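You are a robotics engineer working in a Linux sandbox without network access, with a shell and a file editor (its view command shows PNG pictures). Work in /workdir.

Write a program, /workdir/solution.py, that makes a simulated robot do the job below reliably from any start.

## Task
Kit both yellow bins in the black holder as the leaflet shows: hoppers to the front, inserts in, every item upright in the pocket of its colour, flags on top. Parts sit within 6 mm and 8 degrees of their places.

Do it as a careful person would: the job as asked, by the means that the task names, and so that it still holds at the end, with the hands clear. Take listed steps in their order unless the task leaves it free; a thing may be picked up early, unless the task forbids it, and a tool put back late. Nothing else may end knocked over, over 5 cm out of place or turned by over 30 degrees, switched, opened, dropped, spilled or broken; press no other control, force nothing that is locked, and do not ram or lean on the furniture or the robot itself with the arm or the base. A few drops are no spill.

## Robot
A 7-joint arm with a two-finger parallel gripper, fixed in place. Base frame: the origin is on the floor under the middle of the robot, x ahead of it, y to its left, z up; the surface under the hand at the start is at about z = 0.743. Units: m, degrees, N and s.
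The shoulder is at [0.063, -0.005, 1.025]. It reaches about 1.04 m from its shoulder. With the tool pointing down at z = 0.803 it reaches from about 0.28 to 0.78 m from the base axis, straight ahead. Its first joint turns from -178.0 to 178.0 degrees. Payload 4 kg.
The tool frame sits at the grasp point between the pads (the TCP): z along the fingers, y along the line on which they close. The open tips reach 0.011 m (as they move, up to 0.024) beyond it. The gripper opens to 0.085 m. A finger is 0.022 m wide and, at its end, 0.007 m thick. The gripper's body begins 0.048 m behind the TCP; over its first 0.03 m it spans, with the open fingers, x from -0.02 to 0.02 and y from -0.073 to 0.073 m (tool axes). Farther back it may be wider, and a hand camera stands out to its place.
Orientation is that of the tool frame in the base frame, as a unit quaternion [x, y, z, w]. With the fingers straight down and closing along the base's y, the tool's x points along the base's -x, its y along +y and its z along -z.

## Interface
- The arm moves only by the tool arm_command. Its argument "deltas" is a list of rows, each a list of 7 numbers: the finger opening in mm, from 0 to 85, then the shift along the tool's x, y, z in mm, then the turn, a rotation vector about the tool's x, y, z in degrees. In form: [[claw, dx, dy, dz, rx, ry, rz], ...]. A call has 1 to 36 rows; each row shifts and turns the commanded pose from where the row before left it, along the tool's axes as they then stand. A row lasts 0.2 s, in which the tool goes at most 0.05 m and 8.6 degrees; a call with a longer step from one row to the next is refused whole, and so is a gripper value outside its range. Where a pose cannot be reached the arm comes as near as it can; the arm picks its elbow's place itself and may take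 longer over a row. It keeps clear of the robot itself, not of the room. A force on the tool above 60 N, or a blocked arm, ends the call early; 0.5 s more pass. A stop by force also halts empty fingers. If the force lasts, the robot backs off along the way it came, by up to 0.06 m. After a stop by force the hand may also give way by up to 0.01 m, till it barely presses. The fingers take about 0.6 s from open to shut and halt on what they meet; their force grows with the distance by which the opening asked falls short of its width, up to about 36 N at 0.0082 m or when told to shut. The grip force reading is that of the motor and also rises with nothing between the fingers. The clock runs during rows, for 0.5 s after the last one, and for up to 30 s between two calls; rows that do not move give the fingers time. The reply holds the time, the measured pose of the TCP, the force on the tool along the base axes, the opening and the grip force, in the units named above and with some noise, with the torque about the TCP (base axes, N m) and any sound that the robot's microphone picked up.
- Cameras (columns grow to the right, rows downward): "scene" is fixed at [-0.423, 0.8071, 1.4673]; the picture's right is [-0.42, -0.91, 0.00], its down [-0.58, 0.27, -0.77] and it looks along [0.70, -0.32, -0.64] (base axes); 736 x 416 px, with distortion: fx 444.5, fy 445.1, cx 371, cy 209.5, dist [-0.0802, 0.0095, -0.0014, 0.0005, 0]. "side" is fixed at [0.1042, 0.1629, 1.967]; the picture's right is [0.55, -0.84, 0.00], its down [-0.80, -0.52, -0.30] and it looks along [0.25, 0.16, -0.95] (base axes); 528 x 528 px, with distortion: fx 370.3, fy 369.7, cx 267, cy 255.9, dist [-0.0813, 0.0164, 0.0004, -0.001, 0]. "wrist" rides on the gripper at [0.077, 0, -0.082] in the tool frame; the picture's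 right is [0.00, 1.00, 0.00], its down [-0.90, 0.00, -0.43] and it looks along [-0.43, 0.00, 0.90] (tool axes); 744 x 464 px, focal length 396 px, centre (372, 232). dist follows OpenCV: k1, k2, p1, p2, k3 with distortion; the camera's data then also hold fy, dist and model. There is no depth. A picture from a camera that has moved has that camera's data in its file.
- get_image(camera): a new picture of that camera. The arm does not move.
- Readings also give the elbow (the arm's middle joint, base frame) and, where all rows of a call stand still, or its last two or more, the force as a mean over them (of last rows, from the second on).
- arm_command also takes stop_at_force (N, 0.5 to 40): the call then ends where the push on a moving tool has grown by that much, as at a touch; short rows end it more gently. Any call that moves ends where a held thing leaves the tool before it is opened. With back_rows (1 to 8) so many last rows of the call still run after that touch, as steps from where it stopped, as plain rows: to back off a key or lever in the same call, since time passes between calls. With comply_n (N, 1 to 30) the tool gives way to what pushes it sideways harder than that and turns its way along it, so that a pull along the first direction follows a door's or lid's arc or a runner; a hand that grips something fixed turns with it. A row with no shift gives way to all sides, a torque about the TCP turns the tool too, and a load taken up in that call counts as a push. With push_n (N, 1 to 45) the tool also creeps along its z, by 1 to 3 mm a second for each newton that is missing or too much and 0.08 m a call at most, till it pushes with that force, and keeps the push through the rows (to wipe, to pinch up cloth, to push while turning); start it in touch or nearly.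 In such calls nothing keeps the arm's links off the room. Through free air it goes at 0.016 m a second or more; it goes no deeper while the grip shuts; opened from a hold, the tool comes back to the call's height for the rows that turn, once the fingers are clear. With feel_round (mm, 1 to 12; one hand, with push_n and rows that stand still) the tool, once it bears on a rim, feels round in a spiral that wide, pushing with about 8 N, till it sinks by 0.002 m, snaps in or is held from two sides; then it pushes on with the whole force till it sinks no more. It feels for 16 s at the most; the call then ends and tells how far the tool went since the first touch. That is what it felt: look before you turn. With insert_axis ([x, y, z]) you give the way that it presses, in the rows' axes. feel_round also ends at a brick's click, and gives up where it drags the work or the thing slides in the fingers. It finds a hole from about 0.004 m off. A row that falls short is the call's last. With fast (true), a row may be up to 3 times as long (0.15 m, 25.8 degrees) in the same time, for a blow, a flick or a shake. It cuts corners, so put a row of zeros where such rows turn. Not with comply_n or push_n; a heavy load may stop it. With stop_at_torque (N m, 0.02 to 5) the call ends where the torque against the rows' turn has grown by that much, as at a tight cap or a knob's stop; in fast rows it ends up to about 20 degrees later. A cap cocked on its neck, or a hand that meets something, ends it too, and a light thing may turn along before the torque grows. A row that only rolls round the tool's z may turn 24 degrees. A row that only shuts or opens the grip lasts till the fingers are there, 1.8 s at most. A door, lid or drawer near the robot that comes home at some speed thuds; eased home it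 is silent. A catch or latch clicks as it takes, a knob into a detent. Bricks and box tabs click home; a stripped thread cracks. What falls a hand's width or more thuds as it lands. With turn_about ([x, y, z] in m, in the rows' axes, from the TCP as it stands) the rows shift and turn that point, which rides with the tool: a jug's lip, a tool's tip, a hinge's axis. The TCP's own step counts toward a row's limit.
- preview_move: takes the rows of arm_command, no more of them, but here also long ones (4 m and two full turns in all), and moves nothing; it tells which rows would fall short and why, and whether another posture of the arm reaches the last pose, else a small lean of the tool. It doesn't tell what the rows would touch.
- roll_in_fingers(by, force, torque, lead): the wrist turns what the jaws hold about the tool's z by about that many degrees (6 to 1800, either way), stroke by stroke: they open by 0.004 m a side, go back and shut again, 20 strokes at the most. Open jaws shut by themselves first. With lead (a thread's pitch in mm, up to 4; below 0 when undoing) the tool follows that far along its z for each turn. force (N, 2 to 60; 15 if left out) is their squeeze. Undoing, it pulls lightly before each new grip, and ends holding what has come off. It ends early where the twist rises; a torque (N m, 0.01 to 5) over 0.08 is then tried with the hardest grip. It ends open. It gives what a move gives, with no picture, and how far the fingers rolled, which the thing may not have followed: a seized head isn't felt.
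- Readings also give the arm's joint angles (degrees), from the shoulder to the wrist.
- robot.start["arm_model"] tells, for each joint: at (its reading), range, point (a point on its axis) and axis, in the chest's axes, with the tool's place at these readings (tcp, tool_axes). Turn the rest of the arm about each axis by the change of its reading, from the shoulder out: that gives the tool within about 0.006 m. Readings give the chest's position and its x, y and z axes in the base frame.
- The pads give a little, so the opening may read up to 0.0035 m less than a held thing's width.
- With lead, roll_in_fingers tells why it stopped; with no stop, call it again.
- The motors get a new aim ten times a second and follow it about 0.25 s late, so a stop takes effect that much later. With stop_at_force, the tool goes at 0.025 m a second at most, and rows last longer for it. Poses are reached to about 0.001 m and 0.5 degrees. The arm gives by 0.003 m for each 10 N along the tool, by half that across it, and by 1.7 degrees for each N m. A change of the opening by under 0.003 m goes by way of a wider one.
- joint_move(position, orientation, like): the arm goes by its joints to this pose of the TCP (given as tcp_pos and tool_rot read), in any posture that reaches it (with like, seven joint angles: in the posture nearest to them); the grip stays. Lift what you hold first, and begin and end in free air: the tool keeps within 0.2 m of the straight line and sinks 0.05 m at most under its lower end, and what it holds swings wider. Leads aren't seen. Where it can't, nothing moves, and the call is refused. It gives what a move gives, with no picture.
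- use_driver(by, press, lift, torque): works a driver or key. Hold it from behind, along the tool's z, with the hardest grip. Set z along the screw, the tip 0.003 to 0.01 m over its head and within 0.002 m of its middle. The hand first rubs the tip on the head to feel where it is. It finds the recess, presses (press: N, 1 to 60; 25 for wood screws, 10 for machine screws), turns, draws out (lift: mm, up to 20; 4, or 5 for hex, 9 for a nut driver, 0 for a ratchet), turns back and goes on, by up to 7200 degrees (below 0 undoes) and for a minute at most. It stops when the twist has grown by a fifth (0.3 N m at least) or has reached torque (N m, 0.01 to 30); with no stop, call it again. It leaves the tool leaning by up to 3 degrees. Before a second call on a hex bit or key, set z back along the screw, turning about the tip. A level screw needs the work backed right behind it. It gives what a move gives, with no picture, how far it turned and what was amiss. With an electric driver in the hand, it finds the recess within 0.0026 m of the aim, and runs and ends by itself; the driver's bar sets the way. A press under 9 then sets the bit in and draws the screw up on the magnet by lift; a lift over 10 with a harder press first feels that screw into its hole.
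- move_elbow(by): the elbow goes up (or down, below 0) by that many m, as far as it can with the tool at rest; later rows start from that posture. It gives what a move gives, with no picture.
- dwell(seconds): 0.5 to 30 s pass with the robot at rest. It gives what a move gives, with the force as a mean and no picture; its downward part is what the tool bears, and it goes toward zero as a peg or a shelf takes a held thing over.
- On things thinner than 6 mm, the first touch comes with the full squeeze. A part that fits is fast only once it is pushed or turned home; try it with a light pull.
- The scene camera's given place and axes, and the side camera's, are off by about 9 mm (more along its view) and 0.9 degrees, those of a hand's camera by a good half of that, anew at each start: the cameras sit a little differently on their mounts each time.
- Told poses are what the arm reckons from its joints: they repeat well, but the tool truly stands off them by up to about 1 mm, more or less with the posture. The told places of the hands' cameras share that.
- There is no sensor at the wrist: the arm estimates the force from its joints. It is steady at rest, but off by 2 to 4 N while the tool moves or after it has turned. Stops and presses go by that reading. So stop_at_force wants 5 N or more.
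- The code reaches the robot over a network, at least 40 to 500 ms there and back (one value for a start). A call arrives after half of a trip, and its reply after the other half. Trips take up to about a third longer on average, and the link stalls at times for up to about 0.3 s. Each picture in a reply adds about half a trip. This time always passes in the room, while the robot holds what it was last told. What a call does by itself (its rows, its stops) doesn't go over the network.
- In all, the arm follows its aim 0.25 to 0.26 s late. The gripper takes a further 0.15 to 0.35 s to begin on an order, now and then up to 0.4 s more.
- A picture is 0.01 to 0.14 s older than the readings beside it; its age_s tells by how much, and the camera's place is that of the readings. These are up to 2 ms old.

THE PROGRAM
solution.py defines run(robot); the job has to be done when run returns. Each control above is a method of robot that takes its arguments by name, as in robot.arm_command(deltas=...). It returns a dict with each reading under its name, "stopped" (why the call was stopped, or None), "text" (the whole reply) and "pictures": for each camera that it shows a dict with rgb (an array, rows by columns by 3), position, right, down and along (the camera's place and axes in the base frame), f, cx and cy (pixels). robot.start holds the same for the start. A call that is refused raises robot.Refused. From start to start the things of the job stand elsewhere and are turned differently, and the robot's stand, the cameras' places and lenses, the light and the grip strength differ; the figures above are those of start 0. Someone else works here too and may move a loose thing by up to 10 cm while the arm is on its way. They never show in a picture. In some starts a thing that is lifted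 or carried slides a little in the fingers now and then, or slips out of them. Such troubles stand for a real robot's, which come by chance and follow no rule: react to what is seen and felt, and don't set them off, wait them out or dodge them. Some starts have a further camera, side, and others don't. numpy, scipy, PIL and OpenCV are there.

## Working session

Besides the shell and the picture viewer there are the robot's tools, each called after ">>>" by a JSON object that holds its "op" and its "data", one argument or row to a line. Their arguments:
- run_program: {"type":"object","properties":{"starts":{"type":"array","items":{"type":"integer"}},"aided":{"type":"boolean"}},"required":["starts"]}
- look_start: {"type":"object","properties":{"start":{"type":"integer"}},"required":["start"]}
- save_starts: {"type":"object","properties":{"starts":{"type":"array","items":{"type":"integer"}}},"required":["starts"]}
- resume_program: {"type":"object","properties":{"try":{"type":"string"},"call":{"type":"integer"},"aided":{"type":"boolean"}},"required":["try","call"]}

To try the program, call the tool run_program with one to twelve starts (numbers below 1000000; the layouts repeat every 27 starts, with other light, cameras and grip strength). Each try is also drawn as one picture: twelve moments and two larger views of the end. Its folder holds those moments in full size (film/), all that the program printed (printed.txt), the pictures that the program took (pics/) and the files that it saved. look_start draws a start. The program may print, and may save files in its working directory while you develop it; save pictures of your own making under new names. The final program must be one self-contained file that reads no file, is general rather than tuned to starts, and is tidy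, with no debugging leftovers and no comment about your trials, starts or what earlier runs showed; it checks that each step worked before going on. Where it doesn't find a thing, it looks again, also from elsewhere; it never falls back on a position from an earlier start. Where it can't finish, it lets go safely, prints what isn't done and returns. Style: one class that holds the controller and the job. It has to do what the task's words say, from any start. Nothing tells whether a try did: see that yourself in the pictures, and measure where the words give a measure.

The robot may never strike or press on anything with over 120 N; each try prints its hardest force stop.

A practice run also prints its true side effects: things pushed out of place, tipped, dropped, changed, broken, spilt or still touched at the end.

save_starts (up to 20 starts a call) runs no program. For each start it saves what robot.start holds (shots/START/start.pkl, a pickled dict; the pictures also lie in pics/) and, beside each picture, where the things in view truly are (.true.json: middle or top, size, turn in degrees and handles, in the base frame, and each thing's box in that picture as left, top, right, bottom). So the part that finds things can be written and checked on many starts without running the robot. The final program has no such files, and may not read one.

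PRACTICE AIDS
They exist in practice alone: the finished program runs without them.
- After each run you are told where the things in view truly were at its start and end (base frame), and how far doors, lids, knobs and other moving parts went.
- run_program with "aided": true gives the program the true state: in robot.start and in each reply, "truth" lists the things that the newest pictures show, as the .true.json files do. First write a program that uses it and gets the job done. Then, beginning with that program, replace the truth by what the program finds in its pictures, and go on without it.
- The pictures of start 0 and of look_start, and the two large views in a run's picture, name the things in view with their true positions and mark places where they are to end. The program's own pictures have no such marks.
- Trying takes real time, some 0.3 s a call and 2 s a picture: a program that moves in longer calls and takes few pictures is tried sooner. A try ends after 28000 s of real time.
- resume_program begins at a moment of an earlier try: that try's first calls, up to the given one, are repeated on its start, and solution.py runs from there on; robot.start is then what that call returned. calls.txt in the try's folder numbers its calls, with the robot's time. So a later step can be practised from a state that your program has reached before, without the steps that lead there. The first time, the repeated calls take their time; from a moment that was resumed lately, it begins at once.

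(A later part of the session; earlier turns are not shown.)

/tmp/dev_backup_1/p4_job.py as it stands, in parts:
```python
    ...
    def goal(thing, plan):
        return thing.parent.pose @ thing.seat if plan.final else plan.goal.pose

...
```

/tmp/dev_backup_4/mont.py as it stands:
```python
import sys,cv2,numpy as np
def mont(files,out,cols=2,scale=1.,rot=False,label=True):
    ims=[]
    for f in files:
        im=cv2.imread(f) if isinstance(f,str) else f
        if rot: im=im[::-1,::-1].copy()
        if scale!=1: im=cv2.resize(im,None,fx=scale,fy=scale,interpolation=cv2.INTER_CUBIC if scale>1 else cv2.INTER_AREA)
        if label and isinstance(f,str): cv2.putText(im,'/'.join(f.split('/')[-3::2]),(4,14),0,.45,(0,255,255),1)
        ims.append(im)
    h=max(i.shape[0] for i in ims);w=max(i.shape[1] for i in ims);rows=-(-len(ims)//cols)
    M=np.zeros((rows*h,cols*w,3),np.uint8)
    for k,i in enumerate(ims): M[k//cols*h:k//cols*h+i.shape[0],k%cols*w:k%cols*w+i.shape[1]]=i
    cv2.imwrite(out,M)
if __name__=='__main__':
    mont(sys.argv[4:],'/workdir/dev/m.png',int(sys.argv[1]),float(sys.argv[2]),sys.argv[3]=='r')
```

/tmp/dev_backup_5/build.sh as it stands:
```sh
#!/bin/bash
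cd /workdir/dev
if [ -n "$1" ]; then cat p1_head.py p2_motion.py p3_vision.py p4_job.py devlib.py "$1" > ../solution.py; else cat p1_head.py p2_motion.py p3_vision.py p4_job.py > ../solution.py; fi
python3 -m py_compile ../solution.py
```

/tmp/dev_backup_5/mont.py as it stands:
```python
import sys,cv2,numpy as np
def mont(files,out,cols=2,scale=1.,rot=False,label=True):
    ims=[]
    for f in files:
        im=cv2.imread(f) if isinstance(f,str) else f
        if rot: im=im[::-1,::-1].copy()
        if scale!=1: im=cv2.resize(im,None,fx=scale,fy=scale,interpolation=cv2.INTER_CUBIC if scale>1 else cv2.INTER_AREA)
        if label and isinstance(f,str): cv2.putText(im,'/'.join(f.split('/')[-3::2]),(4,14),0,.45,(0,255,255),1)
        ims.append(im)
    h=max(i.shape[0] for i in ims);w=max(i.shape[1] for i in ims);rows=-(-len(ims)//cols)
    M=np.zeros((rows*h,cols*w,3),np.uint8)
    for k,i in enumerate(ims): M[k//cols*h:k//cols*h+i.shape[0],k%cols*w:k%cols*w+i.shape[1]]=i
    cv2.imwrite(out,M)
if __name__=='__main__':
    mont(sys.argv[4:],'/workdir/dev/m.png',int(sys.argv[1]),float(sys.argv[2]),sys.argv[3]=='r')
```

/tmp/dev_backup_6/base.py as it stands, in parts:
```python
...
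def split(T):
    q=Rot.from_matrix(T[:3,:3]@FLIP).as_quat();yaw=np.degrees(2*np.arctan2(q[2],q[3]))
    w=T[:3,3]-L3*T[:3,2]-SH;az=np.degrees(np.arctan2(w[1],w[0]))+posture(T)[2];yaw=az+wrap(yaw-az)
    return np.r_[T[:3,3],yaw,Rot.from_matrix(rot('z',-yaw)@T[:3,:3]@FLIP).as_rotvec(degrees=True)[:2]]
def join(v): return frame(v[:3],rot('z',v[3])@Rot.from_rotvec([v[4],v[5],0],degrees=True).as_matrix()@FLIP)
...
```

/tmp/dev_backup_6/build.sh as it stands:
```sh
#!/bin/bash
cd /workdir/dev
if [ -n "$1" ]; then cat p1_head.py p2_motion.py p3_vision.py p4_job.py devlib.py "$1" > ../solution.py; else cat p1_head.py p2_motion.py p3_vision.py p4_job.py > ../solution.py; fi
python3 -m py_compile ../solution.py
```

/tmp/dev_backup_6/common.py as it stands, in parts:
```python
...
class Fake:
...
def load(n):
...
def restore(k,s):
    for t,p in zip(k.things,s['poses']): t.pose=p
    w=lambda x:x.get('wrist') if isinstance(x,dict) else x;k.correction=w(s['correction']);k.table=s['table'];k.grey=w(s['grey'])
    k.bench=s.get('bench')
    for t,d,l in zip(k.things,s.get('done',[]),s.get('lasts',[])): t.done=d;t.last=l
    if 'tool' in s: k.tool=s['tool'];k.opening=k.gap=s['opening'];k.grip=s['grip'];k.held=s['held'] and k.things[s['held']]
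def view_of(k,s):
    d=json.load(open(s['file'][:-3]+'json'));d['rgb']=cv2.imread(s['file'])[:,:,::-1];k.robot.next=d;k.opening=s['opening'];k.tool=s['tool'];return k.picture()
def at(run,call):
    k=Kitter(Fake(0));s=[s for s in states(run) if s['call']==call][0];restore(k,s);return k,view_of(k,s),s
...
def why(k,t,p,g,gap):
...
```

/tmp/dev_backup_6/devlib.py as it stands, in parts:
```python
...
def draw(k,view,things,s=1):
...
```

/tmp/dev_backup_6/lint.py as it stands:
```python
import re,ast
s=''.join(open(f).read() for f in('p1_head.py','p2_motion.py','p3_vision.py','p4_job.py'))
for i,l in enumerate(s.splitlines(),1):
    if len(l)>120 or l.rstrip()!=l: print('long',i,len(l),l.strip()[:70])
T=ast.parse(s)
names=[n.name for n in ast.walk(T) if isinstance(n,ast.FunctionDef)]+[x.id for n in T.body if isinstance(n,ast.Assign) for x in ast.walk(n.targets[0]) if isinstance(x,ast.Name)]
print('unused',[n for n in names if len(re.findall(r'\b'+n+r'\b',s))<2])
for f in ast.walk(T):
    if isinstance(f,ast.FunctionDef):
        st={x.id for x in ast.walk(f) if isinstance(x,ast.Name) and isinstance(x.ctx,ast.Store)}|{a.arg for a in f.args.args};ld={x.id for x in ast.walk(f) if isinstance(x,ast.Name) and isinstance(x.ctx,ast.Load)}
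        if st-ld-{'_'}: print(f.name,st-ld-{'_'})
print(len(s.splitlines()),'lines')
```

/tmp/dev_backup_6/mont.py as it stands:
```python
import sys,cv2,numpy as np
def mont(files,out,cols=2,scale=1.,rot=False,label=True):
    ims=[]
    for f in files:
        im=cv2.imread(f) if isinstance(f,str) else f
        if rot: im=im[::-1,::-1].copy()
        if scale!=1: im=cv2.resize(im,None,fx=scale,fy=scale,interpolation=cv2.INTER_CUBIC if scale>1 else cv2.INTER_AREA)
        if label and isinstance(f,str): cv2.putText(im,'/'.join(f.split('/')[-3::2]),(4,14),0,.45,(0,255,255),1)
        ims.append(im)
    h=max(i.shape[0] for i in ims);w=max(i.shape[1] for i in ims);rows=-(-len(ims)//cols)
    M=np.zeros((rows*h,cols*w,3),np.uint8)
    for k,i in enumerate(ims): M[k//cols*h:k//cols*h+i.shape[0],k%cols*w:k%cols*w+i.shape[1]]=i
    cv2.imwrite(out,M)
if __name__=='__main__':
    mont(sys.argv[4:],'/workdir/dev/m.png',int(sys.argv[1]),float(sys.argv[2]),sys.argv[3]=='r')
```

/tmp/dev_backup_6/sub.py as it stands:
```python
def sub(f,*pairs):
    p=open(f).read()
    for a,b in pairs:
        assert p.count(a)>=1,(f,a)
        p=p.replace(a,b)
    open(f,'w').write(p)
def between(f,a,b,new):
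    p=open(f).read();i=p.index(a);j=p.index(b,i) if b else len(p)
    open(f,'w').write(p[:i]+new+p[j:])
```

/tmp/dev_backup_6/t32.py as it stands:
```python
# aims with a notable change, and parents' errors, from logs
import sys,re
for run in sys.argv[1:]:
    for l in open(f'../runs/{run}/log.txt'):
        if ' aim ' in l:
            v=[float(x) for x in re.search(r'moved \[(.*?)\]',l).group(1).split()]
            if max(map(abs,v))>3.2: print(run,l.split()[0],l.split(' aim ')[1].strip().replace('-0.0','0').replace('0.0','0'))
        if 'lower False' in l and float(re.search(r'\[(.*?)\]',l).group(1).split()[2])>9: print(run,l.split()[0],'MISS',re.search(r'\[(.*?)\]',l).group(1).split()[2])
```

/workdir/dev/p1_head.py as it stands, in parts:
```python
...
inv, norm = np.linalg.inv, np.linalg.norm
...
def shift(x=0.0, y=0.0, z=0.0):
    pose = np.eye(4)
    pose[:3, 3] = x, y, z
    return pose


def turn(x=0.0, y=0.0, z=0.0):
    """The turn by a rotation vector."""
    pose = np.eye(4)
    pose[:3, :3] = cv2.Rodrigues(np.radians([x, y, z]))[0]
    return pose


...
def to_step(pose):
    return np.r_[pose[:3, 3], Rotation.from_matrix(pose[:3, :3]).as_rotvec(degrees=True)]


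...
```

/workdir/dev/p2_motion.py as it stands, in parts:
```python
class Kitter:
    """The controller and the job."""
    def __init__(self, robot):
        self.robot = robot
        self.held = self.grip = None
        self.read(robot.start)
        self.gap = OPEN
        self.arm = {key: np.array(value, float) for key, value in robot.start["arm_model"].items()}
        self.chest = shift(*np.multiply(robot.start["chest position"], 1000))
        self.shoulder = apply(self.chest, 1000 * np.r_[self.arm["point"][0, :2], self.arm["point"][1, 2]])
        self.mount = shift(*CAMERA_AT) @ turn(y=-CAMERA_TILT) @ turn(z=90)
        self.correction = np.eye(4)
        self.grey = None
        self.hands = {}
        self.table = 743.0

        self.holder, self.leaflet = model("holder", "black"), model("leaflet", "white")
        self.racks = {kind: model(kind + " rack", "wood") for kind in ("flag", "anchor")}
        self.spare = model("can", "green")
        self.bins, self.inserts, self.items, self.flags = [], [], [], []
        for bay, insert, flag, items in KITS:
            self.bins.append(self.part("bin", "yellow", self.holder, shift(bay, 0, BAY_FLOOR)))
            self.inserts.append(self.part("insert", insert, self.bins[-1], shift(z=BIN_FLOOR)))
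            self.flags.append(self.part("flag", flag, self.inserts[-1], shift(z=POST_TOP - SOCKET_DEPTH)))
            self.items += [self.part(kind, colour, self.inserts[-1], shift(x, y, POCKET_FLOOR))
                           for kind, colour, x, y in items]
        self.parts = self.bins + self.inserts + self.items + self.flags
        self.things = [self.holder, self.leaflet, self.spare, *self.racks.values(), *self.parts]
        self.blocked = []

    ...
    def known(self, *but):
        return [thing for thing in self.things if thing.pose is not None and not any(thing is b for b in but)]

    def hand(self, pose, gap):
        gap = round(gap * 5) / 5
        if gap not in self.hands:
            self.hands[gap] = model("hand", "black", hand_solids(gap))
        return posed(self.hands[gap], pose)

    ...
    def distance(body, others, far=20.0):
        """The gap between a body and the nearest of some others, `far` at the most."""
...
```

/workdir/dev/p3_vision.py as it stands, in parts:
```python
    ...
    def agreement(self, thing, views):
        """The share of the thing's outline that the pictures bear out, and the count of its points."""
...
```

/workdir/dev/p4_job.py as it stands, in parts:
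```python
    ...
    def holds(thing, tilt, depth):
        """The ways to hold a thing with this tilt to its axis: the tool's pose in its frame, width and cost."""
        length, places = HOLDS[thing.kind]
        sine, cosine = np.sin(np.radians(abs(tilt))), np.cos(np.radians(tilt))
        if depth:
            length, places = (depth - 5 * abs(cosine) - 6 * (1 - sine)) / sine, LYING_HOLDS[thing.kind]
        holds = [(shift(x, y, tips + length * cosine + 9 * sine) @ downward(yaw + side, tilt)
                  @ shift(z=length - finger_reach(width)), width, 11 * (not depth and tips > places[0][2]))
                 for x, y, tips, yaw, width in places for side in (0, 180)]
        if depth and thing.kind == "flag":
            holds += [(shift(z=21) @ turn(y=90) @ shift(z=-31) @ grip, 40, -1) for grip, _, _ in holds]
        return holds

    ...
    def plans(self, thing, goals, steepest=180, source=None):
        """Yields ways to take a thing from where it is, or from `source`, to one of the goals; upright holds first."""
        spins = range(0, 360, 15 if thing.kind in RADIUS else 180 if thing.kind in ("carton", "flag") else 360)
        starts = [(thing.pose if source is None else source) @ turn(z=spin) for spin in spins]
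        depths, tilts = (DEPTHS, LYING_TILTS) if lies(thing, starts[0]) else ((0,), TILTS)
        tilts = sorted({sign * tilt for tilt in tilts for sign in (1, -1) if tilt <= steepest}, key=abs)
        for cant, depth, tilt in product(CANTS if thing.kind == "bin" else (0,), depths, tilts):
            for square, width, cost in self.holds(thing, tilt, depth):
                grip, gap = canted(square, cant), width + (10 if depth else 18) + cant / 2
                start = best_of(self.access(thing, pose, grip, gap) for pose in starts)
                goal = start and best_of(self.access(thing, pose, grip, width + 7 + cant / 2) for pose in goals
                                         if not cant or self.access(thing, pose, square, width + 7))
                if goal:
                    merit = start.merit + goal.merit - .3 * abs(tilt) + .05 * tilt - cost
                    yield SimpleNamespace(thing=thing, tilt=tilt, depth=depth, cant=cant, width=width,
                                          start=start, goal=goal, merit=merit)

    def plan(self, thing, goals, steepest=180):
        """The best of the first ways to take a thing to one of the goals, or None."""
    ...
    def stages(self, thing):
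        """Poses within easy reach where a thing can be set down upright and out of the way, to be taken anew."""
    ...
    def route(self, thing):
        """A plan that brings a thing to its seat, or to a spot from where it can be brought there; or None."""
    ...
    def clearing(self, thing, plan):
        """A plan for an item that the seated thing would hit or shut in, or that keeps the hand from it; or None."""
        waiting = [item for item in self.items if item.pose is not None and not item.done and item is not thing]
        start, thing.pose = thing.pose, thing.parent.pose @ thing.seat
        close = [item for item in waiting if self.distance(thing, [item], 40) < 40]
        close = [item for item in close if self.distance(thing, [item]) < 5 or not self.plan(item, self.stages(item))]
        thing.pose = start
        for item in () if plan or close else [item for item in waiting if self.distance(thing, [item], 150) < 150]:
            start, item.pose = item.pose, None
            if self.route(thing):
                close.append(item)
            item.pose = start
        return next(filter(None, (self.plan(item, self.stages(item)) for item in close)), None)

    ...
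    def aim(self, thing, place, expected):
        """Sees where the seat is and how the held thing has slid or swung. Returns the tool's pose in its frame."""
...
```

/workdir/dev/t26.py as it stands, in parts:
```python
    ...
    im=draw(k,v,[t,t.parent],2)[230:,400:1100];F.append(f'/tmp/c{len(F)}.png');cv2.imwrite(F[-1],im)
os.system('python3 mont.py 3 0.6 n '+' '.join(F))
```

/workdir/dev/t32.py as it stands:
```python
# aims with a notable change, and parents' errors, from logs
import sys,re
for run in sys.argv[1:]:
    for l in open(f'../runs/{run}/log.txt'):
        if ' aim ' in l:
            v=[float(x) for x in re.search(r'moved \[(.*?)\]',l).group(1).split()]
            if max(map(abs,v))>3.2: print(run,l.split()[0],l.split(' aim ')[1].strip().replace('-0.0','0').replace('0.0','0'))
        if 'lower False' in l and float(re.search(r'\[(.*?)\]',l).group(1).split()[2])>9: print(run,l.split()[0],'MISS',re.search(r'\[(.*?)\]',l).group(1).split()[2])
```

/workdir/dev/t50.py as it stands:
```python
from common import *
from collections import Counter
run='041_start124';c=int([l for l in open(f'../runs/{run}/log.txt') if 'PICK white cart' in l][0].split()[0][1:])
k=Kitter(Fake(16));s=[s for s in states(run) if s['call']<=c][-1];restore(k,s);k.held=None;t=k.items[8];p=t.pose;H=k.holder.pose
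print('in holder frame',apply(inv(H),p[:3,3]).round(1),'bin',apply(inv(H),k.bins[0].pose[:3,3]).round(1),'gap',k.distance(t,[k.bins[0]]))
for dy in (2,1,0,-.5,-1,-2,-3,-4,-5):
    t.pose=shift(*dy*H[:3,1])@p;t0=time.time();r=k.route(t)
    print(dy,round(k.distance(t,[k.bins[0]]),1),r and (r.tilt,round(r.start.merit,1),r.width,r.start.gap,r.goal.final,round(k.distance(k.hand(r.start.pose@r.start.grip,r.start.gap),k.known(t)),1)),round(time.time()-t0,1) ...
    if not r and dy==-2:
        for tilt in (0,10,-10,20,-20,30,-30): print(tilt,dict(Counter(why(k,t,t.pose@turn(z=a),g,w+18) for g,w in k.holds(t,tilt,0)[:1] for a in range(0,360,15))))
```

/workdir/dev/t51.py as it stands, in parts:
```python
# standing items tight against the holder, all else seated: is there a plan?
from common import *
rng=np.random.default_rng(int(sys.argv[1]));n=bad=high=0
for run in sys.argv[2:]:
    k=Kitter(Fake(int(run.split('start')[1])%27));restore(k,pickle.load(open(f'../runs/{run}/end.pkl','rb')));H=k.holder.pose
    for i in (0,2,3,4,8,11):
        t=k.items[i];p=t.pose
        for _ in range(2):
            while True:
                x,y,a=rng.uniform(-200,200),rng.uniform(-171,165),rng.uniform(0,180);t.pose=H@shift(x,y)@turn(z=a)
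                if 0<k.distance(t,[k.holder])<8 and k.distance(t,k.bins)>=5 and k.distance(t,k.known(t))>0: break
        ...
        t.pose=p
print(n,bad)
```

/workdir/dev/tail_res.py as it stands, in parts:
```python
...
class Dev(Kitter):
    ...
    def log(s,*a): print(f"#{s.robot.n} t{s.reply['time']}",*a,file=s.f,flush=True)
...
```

```bash
cd /workdir/dev && sed -i 's/@ grip, 40, -1) for grip/@ grip, 40, 0) for grip/' p4_job.py && cat > t52.py <<'E'
from common import *
from collections import Counter
run='036_start100';k=Kitter(Fake(19));restore(k,pickle.load(open(f'../runs/{run}/end.pkl','rb')));H=k.holder.pose;t=k.items[0]
for x,y in ((-120,146),(121,139)):
  t.pose=H@shift(x,y)
  for tilt in (0,10,-10):
    for g,w,c in k.holds(t,tilt,0)[::2]: print(x,tilt,c,dict(Counter(why(k,t,t.pose@turn(z=a),g,w+18) for a in range(0,360,15))),[why(k,t,t.parent.pose@t.seat@turn(z=a),g,w+7) for a in (0,90,180,270)])
  r=k.route(t);print(r and (r.tilt,r.goal.final))
E
python3 t52.py
```

```text
-120 0 0 {'yellow bin': 21, 'J': 3} ['ok', 'yellow bin', 'ok', 'yellow bin']
-120 0 11 {'yellow bin': 20, 'ok': 1, 'J': 3} ['ok', 'yellow bin', 'ok', 'yellow bin']
-120 10 0 {'yellow bin': 21, 'J': 3} ['ok', 'yellow bin', 'ok', 'J']
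-120 10 11 {'yellow bin': 20, 'up': 1, 'J': 3} ['ok', 'yellow bin', 'ok', 'J']
-120 -10 0 {'yellow bin': 20, 'up': 1, 'J': 3} ['ok', 'yellow bin', 'ok', 'yellow bin']
-120 -10 11 {'yellow bin': 18, 'up': 3, 'J': 3} ['ok', 'yellow bin', 'ok', 'yellow bin']
(0, True)
121 0 0 {'yellow bin': 22, 'J': 2} ['ok', 'yellow bin', 'ok', 'yellow bin']
121 0 11 {'yellow bin': 22, 'J': 2} ['ok', 'yellow bin', 'ok', 'yellow bin']
121 10 0 {'yellow bin': 20, 'J': 4} ['ok', 'yellow bin', 'ok', 'J']
121 10 11 {'yellow bin': 20, 'J': 4} ['ok', 'yellow bin', 'ok', 'J']
121 -10 0 {'yellow bin': 17, 'white leaflet': 5, 'J': 2} ['ok', 'yellow bin', 'ok', 'yellow bin']
121 -10 11 {'yellow bin': 19, 'white leaflet': 2, 'up': 1, 'J': 2} ['ok', 'yellow bin', 'ok', 'yellow bin']
None
```

```bash
cd /workdir/dev && cat > e65.py <<'E'
from sub import sub
sub('p4_job.py',
('''        close = [item for item in waiting if self.distance(thing, [item], 40) < 40]
        close = [item for item in close if self.distance(thing, [item]) < 5 or not self.plan(item, self.stages(item))]
''','''        close = [item for item in waiting if (gap := self.distance(thing, [item], 40)) < 5
                 or gap < 40 and all(way.cost for way in self.plans(item, self.stages(item), 30))]
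'''),
('''                                          start=start, goal=goal, merit=merit)''','''                                          cost=cost, start=start, goal=goal, merit=merit)'''))
E
python3 e65.py; python3 lint.py; sed -i 's/for g,w in k.holds/for g,w,_ in k.holds/' t50.py; python3 t50.py; cat t10.py | head -30
```

```text
unused ['run', '__init__']
1332 lines
in holder frame [-71.9 144.1  -0. ] bin [-86.5   0.1   6. ] gap 6.262219472547329
2 8.3 (0, np.float64(3.2), 35, 53.0, True, np.float64(3.2)) 3.1
1 7.3 (0, np.float64(2.2), 35, 53.0, True, np.float64(2.2)) 3.2
0 6.3 (0, np.float64(1.2), 35, 53.0, True, np.float64(1.2)) 2.5
-0.5 6.0 (0, np.float64(6.6), 35, 53.0, True, np.float64(6.7)) 2.9
-1 6.0 (0, np.float64(6.1), 35, 53.0, True, np.float64(6.2)) 3.1
-2 6.0 (0, np.float64(5.2), 35, 53.0, True, np.float64(5.2)) 2.4
-3 6.0 (0, np.float64(4.2), 35, 53.0, True, np.float64(4.2)) 2.3
-4 5.8 (0, np.float64(3.2), 35, 53.0, True, np.float64(3.2)) 2.4
-5 4.8 (0, np.float64(3.2), 35, 53.0, True, np.float64(3.2)) 2.7
# offline planning over surveyed runs
from common import *
def dry(k):
    out=[];k.holder.done=True
    if 0: k.bench = np.vstack([apply(thing.pose, thing.wire[thing.wire[:, 2] < 5]) for thing in k.known()])
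    for t in k.parts:
        if t.pose is None: out.append(t.name+':MISSING')
        for _ in range(4):
            if t.pose is None: break
            p=k.route(t);p=k.clearing(t,p) or p;it=p and p.thing
            if not p: out.append(t.name+':NONE'+(' '+it.name if it else ''));break
            m=it or t;m.pose=p.goal.pose;m.staged=True
            out.append(('' if p.goal.final else f'[{m.name}->{apply(inv(k.holder.pose),m.pose[:3,3]).round()[:2]}]')+str(p.tilt)+(f'c{p.cant}' if p.cant else '')+('(%d,%d)'%tuple(p.goal.grip[:2,3]) if m.kind=='bin' else 'w%d'%p.width if m.kind=='flag' else ''))
            if p.goal.final: break
        t.pose=t.parent.pose@t.seat;t.done=True
    return out
if __name__=='__main__':
  for run in sys.argv[1:]:
    k=Kitter(Fake(0));restore(k,pickle.load(open(f'layouts/{run}.pkl' if run.isdigit() else f'../runs/{run}/survey.pkl','rb')));t0=time.time()
    print(run,*dry(k),round(time.time()-t0),'s')
```

```bash
cd /workdir/dev && ls layouts | wc -l && cat > t53.py <<'E'
# noisy dry runs of the planner
from common import *
seed=int(sys.argv[1])
for run in sys.argv[2:]:
    rng=np.random.default_rng(100*seed+int(run));U=lambda *a:rng.choice([-1,1,rng.uniform(-1,1)],len(a))*a
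    k=Kitter(Fake(int(run)));restore(k,pickle.load(open(f'layouts/{run}.pkl','rb')));t0=time.time();out=[];k.holder.done=True
    for t in k.known(): t.pose=shift(*U(1,1))@t.pose
    for t in k.parts:
        for _ in range(5):
            if t.pose is None: out.append(t.name+':MISSING');break
            p=k.route(t);p=k.clearing(t,p) or p
            if not p: out.append(t.name+':NONE');break
            m=p.thing;m.pose=p.goal.pose
            if not p.goal.final or p.cost or p.cant: out.append(m.name.replace(' ','_')+('' if p.goal.final else '>')+('^' if p.cost else '')+('/' if p.cant else ''))
            if p.goal.final: break
        t.pose=t.parent.pose@t.seat@shift(*{'bin':U(2.5,4),'insert':U(2,2)}.get(t.kind,U(.7,.7)));t.done=True
    print(run,*out,flush=True)
E
for s in 1 2; do (OMP_NUM_THREADS=1 nohup sh -c "python3 t53.py $s $(seq -s' ' 0 26); python3 t53.py $((s+2)) $(seq -s' ' 0 26)" > /tmp/d$s.txt 2>&1 &); done; sleep 570; cat /tmp/d1.txt | tr '\n' ';'
```

```text
27
0 black_carton>;1;2 red_cartridge>;3 black_carton>;4 black_carton>;5;6 red_cartridge> green_carton>;7 blue_can>;8 white_cartridge>;9;10 blue_can>;11 red_cartridge>;12 black_carton>;13 yellow_bin/;14 red_flag^;15;16;17 black_carton>;18;19;20 white_cartridge>;21 yellow_bin/;22 red_cartridge>;
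```

```bash
for i in $(seq 57); do pgrep -f t53.py >/dev/null || break; sleep 10; done; wc -l /tmp/d1.txt /tmp/d2.txt; grep -E 'NONE|MISS|\^|Error' /tmp/d1.txt /tmp/d2.txt
```

```text
  53 /tmp/d1.txt
  53 /tmp/d2.txt
 106 total
/tmp/d1.txt:14 red_flag^
/tmp/d1.txt:13 yellow_bin> brown_carton^
/tmp/d1.txt:14 red_flag^
/tmp/d2.txt:13 yellow_bin/ brown_carton^
/tmp/d2.txt:14 red_flag^
/tmp/d2.txt:23 black_carton^
/tmp/d2.txt:13 yellow_bin/ brown_carton^
```

```bash
for i in $(seq 57); do pgrep -f 'python3 t53' >/dev/null || break; sleep 10; done; wc -l /tmp/d1.txt /tmp/d2.txt; grep -E 'NONE|MISS|\^|Error' /tmp/d1.txt /tmp/d2.txt
```

```text
  53 /tmp/d1.txt
  53 /tmp/d2.txt
 106 total
/tmp/d1.txt:14 red_flag^
/tmp/d1.txt:13 yellow_bin> brown_carton^
/tmp/d1.txt:14 red_flag^
/tmp/d2.txt:13 yellow_bin/ brown_carton^
/tmp/d2.txt:14 red_flag^
/tmp/d2.txt:23 black_carton^
/tmp/d2.txt:13 yellow_bin/ brown_carton^
```

```bash
ps aux | grep '[t]53.py' | cut -c1-150; cut -d' ' -f1 /tmp/d1.txt | tr '\n' ' '; echo; cut -d' ' -f1 /tmp/d2.txt | tr '\n' ' '; echo; tail -n 3 /tmp/d1.txt /tmp/d2.txt; grep -E '^(13|23|26) ' /tmp/d?.txt
```

```text
0 1 2 3 4 5 6 7 8 9 10 11 12 13 14 15 16 17 18 19 20 21 22 23 24 25 26 0 1 2 3 4 5 6 7 8 9 10 11 12 13 14 15 16 17 18 19 20 21 22 23 24 25 
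0 1 2 3 4 5 6 7 8 9 10 11 12 13 14 15 16 17 18 19 20 21 22 23 24 25 26 0 1 2 3 4 5 6 7 8 9 10 11 12 13 14 15 16 17 18 19 20 21 22 23 24 25 
==> /tmp/d1.txt <==
23
24
25

==> /tmp/d2.txt <==
23
24
25
/tmp/d1.txt:13 yellow_bin/
/tmp/d1.txt:26 black_carton>
/tmp/d1.txt:13 yellow_bin> brown_carton^
/tmp/d2.txt:13 yellow_bin/ brown_carton^
/tmp/d2.txt:23 black_carton^
/tmp/d2.txt:26 black_carton>
/tmp/d2.txt:13 yellow_bin/ brown_carton^
```

```bash
sleep 60; ps aux | grep '[t]53.py' | cut -c1-80; tail -qn 1 /tmp/d1.txt /tmp/d2.txt; cd /workdir/dev; grep -E "PICK (brown|yellow)" ../runs/033_start94/log.txt | cut -c1-120; ./build.sh tail_log.py
```

```text
26 black_carton>
26 black_carton>
#24 t51.1 PICK yellow bin tilt 0 at [ 66. -12.] w 11 depth 0 cant 0 z 119 lean 0 final True merit 2 -2 real 165
#44 t129.4 PICK yellow bin tilt 10 at [ -67. -114.] w 11 depth 0 cant 10 z 120 lean 0 final True merit -14 -23 real 242
#323 t666.9 PICK brown carton tilt 10 at [-0. -1.] w 40 depth 0 cant 0 z 111 lean 0 final False merit 9 9 real 709
#343 t707.4 PICK brown carton tilt 0 at [0. 0.] w 28 depth 0 cant 0 z 111 lean 0 final True merit 6 5 real 734
```

```bash
cd /workdir/dev && (cat tail_log.py; echo "for _k in ('carton','cartridge','bottle'): HOLDS[_k]=(HOLDS[_k][0],[p for p in HOLDS[_k][1] if p[2]>90])") > tail_high.py && ./build.sh tail_high.py
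```

```text
(no output)
```

>>> {"op": "run_program", "data": {
  "starts": [121,124],
  "aided": true
}}

```text
start 121: the program ran to its end; ended at 801 s after 391 calls; force stops 0; side effects: none; picture: runs/042_start121/film.png
truly, at the start (base frame, m): pocket insert middle [0.301, 0.46, 0.802], turned 41.0 degrees; kit bin middle [0.118, 0.639, 0.803], turned 118.0 degrees; chain spray can middle [0.494, 0.458, 0.804], turned 154.0 degrees; grease cartridge middle [0.601, 0.029, 0.806], turned -56.0 degrees; threadlocker bottle middle [0.684, -0.118, 0.801], turned -45.0 degrees; oil bottle middle [0.179, 0.325, 0.801], turned -21.0 degrees; sensor carton middle [0.704, -0.061, 0.799], turned 142.0 degrees; fuse carton middle [0.229, 0.388, 0.799], turned 102.0 degrees; kit flag middle [0.439, 0.544, 0.767], turned -39.0 degrees; pocket insert middle [0.75, 0.034, 0.802], turned 46.0 degrees; kit bin middle [0.921, -0.138, 0.803], turned 144.0 degrees; safety pin carton middle [0.724, 0.196, 0.799], turned 126.0 degrees; shim carton middle [0.054, 0.411, 0.799], turned -25.0 degrees; floor anchor middle [0.575, -0.059, 0.811], turned -57.0 degrees; floor anchor middle [0.609, -0.109, 0.811], turned -54.0 degrees; resin cartridge middle [0.221, 0.263, 0.806], turned 52.0 degrees
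truly, at the end (base frame, m): pocket insert middle [0.424, 0.264, 0.812], turned -45.0 degrees; kit bin middle [0.415, 0.255, 0.809], turned 135.0 degrees; chain spray can middle [0.451, 0.331, 0.818], turned 68.0 degrees; grease cartridge middle [0.49, 0.292, 0.82], turned -79.0 degrees; threadlocker bottle middle [0.398, 0.29, 0.815], turned -89.0 degrees; oil bottle middle [0.451, 0.238, 0.815], turned -148.0 degrees; sensor carton middle [0.358, 0.238, 0.813], turned 135.0 degrees; fuse carton middle [0.398, 0.198, 0.813], turned -45.0 degrees; kit flag middle [0.425, 0.264, 0.88], turned 135.0 degrees; pocket insert middle [0.545, 0.142, 0.812], turned -45.0 degrees; kit bin middle [0.536, 0.133, 0.809], turned 135.0 degrees; safety pin carton middle [0.573, 0.208, 0.813], turned 135.0 degrees; shim carton middle [0.613, 0.169, 0.813], turned 135.0 degrees; floor anchor middle [0.519, 0.169, 0.819], turned -93.0 degrees; floor anchor middle [0.571, 0.117, 0.819], turned -94.0 degrees; resin cartridge middle [0.48, 0.116, 0.82], turned -48.0 degrees
Both kits are complete.

start 124: the program ran to its end; ended at 820 s after 389 calls; force stops 0; side effects: none; picture: runs/042_start124/film.png
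truly, at the start (base frame, m): pocket insert middle [0.281, 0.55, 0.802], turned 46.0 degrees; kit bin middle [0.077, 0.719, 0.803], turned 154.0 degrees; chain spray can middle [0.519, 0.532, 0.804], turned 143.0 degrees; grease cartridge middle [0.711, 0.29, 0.806], turned 154.0 degrees; threadlocker bottle middle [0.596, -0.015, 0.801], turned -35.0 degrees; oil bottle middle [0.192, 0.508, 0.801], turned -44.0 degrees; sensor carton middle [0.596, 0.086, 0.799], turned -59.0 degrees; fuse carton middle [0.43, 0.588, 0.799], turned -135.0 degrees; kit flag middle [0.366, 0.625, 0.767], turned -56.0 degrees; pocket insert middle [0.706, 0.13, 0.802], turned 49.0 degrees; kit bin middle [0.848, -0.032, 0.803], turned 136.0 degrees; safety pin carton middle [0.679, -0.01, 0.799], turned -124.0 degrees; shim carton middle [0.088, 0.491, 0.799], turned 168.0 degrees; floor anchor middle [0.511, 0.062, 0.811], turned -38.0 degrees; floor anchor middle [0.559, 0.026, 0.811], turned -35.0 degrees; resin cartridge middle [0.499, 0.46, 0.806], turned 0.0 degrees
truly, at the end (base frame, m): pocket insert middle [0.389, 0.37, 0.812], turned -45.0 degrees; kit bin middle [0.38, 0.361, 0.809], turned 135.0 degrees; chain spray can middle [0.416, 0.436, 0.818], turned -129.0 degrees; grease cartridge middle [0.455, 0.397, 0.82], turned -90.0 degrees; threadlocker bottle middle [0.363, 0.396, 0.815], turned 108.0 degrees; oil bottle middle [0.415, 0.344, 0.815], turned -162.0 degrees; sensor carton middle [0.323, 0.344, 0.813], turned 135.0 degrees; fuse carton middle [0.362, 0.304, 0.813], turned -45.0 degrees; kit flag middle [0.389, 0.37, 0.88], turned -45.0 degrees; pocket insert middle [0.511, 0.247, 0.812], turned -45.0 degrees; kit bin middle [0.502, 0.238, 0.809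], turned 134.0 degrees; safety pin carton middle [0.539, 0.314, 0.813], turned 134.0 degrees; shim carton middle [0.578, 0.274, 0.813], turned -45.0 degrees; floor anchor middle [0.537, 0.221, 0.819], turned -92.0 degrees; floor anchor middle [0.486, 0.273, 0.819], turned -77.0 degrees; resin cartridge middle [0.445, 0.221, 0.82], turned -93.0 degrees
Both kits are complete.
```

```bash
cd /workdir/dev && python3 t32.py 042_start121 042_start124 | cut -c10-120; cat > t54.py <<'E'
from common import *
run='040_start126';F=sorted(glob.glob(f'../runs/{run}/pics/*wrist.json'),key=lambda x:int(os.path.basename(x).split('_')[0]));k=Kitter(Fake(18));G=[]
for f in F:
    d=json.load(open(f));T=shift(*np.multiply(d['position'],1000));T[:3,:3]=np.transpose([d['right'],d['down'],d['along']]);p=(T@inv(k.mount))[:3,3]
    if norm(p[:2]-(329,340))<14: print(os.path.basename(f),p.round());G.append(f[:-4]+'png')
i=F.index(G[0][:-3]+'json');os.system('python3 mont.py 3 0.6 n '+' '.join(f[:-4]+'png' for f in F[i:i+3]))
E
python3 t54.py
```

```text
124 #54 yellow bin 0.73 moved [-2.1 0.8 4.3 0.2 0.6 0.4] err [0.1 2.8 3.7 0.6 2.3 1.0]
124 #56 yellow bin 0.74 moved [-2.3 0.6 4.2 0.1 0.7 0.3] err [-0.3 2.7 3.9 -0.1 0.4 1.0]
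297_wrist.json [ 330.  340. 1033.]
299_wrist.json [330. 339. 918.]
302_wrist.json [ 331.  340. 1033.]
304_wrist.json [330. 341. 918.]
308_wrist.json [ 330.  341. 1034.]
310_wrist.json [333. 339. 917.]
315_wrist.json [ 330.  341. 1032.]
317_wrist.json [326. 343. 918.]
320_wrist.json [ 329.  341. 1033.]
323_wrist.json [329. 340. 918.]
326_wrist.json [ 329.  340. 1033.]
328_wrist.json [332. 342. 918.]
331_wrist.json [ 330.  340. 1034.]
333_wrist.json [335. 335. 918.]
338_wrist.json [ 330.  339. 1033.]
341_wrist.json [325. 347. 917.]
368_wrist.json [ 331.  339. 1032.]
370_wrist.json [330. 340. 919.]
376_wrist.json [ 330.  340. 1032.]
```

View /workdir/dev/m.png

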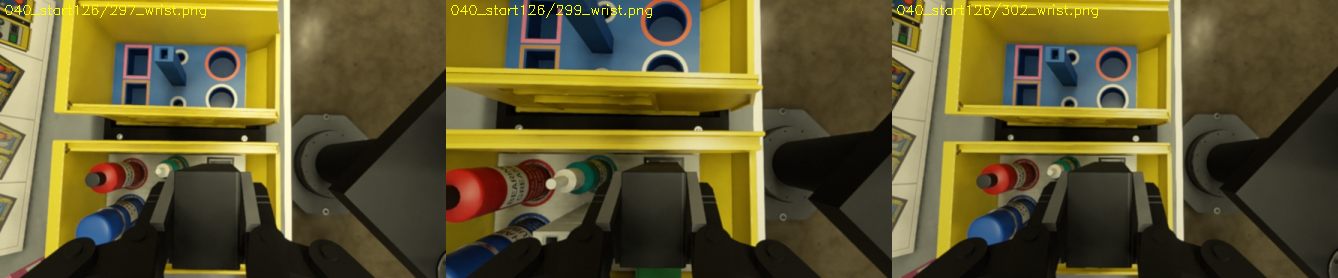

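```bash
cd /workdir/dev && grep -E "(PICK|aim) black" ../runs/041_start126/log.txt | cut -c1-120; cat > t55.py <<'E'
from common import *
c=int([l for l in open('../runs/041_start126/log.txt') if 'aim black' in l][0].split()[0][1:]);k,v,s=at('041_start126',c);t=k.held;F=[];f=k.fit
for n in (297,299,302,304,308,310):
    s['file']=f'../runs/040_start126/pics/{n}_wrist.png';k.__dict__.pop('picture',0);v=view_of(k,s);k.picture=lambda:v;R=[]
    def fit(t,*a,**kw):
        r=f(t,*a,**kw);R.append((float(round(r,2)),to_step(k.grip@inv(v.hand.pose)@t.pose).round()[[0,2,4]].tolist()));return r
    k.fit=fit;g=k.aim(t,SimpleNamespace(final=False),k.grip);print(n,to_step(k.grip@inv(g)).round()[[0,2,4]],k.agreement(t,[v])[1],R[:1],sorted(R)[::-1][:3])
    if n<300:
      for p in (t.pose,v.hand.pose@inv(k.grip)):
        t.pose=p;im=draw(k,v,[t],2)[430:,480:1000];F.append(f'/tmp/c{len(F)}.png');cv2.imwrite(F[-1],im)
os.system('python3 mont.py 4 0.7 n '+' '.join(F))
E
python3 t55.py
```

```text
#223 t525.4 PICK black carton tilt 30 at [-3.  0.] w 28 depth 0 cant 0 z 113 lean 0 final True merit 6 -3 real 554
#235 t552.9 aim black carton 0.87 moved [-1.0 0.1 -0.1 0.0 -0.0 0.0] err 
#237 t559.5 aim black carton 0.89 moved [-10.4 0.1 -8.3 0.0 3.8 -0.0] err 
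#240 t563.9 aim black carton 0.78 moved [2.2 0.1 -6.4 -0.0 -2.2 -0.0] err 
#242 t573.1 aim black carton 0.89 moved [-22.2 0.1 -9.4 0.0 9.5 0.0] err 
#245 t578.2 aim black carton 0.91 moved [2.3 0.0 -6.4 -0.0 -2.2 -0.0] err 
#247 t584.8 aim black carton 0.78 moved [5.0 0.1 -6.0 0.0 -3.7 -0.1] err 
#252 t592.5 aim black carton 0.91 moved [2.3 0.1 -6.4 0.0 -2.2 0.0] err 
#254 t599.0 aim black carton 0.87 moved [-22.3 0.2 -9.4 0.0 9.5 -0.0] err 
#257 t604.0 aim black carton 0.91 moved [2.3 0.0 -6.5 -0.0 -2.2 -0.0] err 
#259 t610.5 aim black carton 0.73 moved [2.3 0.0 -6.3 -0.0 -2.2 -0.0] err 
297 [-1.  1. -0.] 56 [(0.82, [-1.0, 1.0, -0.0])] [(0.82, [-1.0, 1.0, -0.0]), (0.8, [-1.0, 0.0, -0.0]), (0.67, [-1.0, 3.0, 0.0])]
299 [ 5.  1. -3.] 57 [(0.51, [-1.0, 1.0, 0.0])] [(0.69, [-55.0, -0.0, 27.0]), (0.68, [5.0, 1.0, -3.0]), (0.67, [5.0, 5.0, -2.0])]
302 [ 1.  0. -1.] 57 [(0.65, [-1.0, 1.0, -0.0])] [(0.74, [1.0, 0.0, -1.0]), (0.65, [-1.0, 1.0, -0.0]), (0.64, [1.0, 4.0, -0.0])]
304 [ 2.  1. -2.] 58 [(0.58, [-1.0, 1.0, 0.0])] [(0.7, [2.0, 1.0, -2.0]), (0.69, [-20.0, 8.0, 11.0]), (0.69, [-32.0, 12.0, 17.0])]
308 [-0.  1. -0.] 55 [(0.77, [-0.0, 1.0, -0.0])] [(0.77, [-0.0, 1.0, -0.0]), (0.75, [0.0, 0.0, -1.0]), (0.64, [1.0, 4.0, 0.0])]
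310 [ 3.  1. -2.] 57 [(0.44, [-1.0, 1.0, 0.0])] [(0.72, [-68.0, 15.0, 35.0]), (0.71, [-31.0, 12.0, 17.0]), (0.69, [3.0, 1.0, -2.0])]
```

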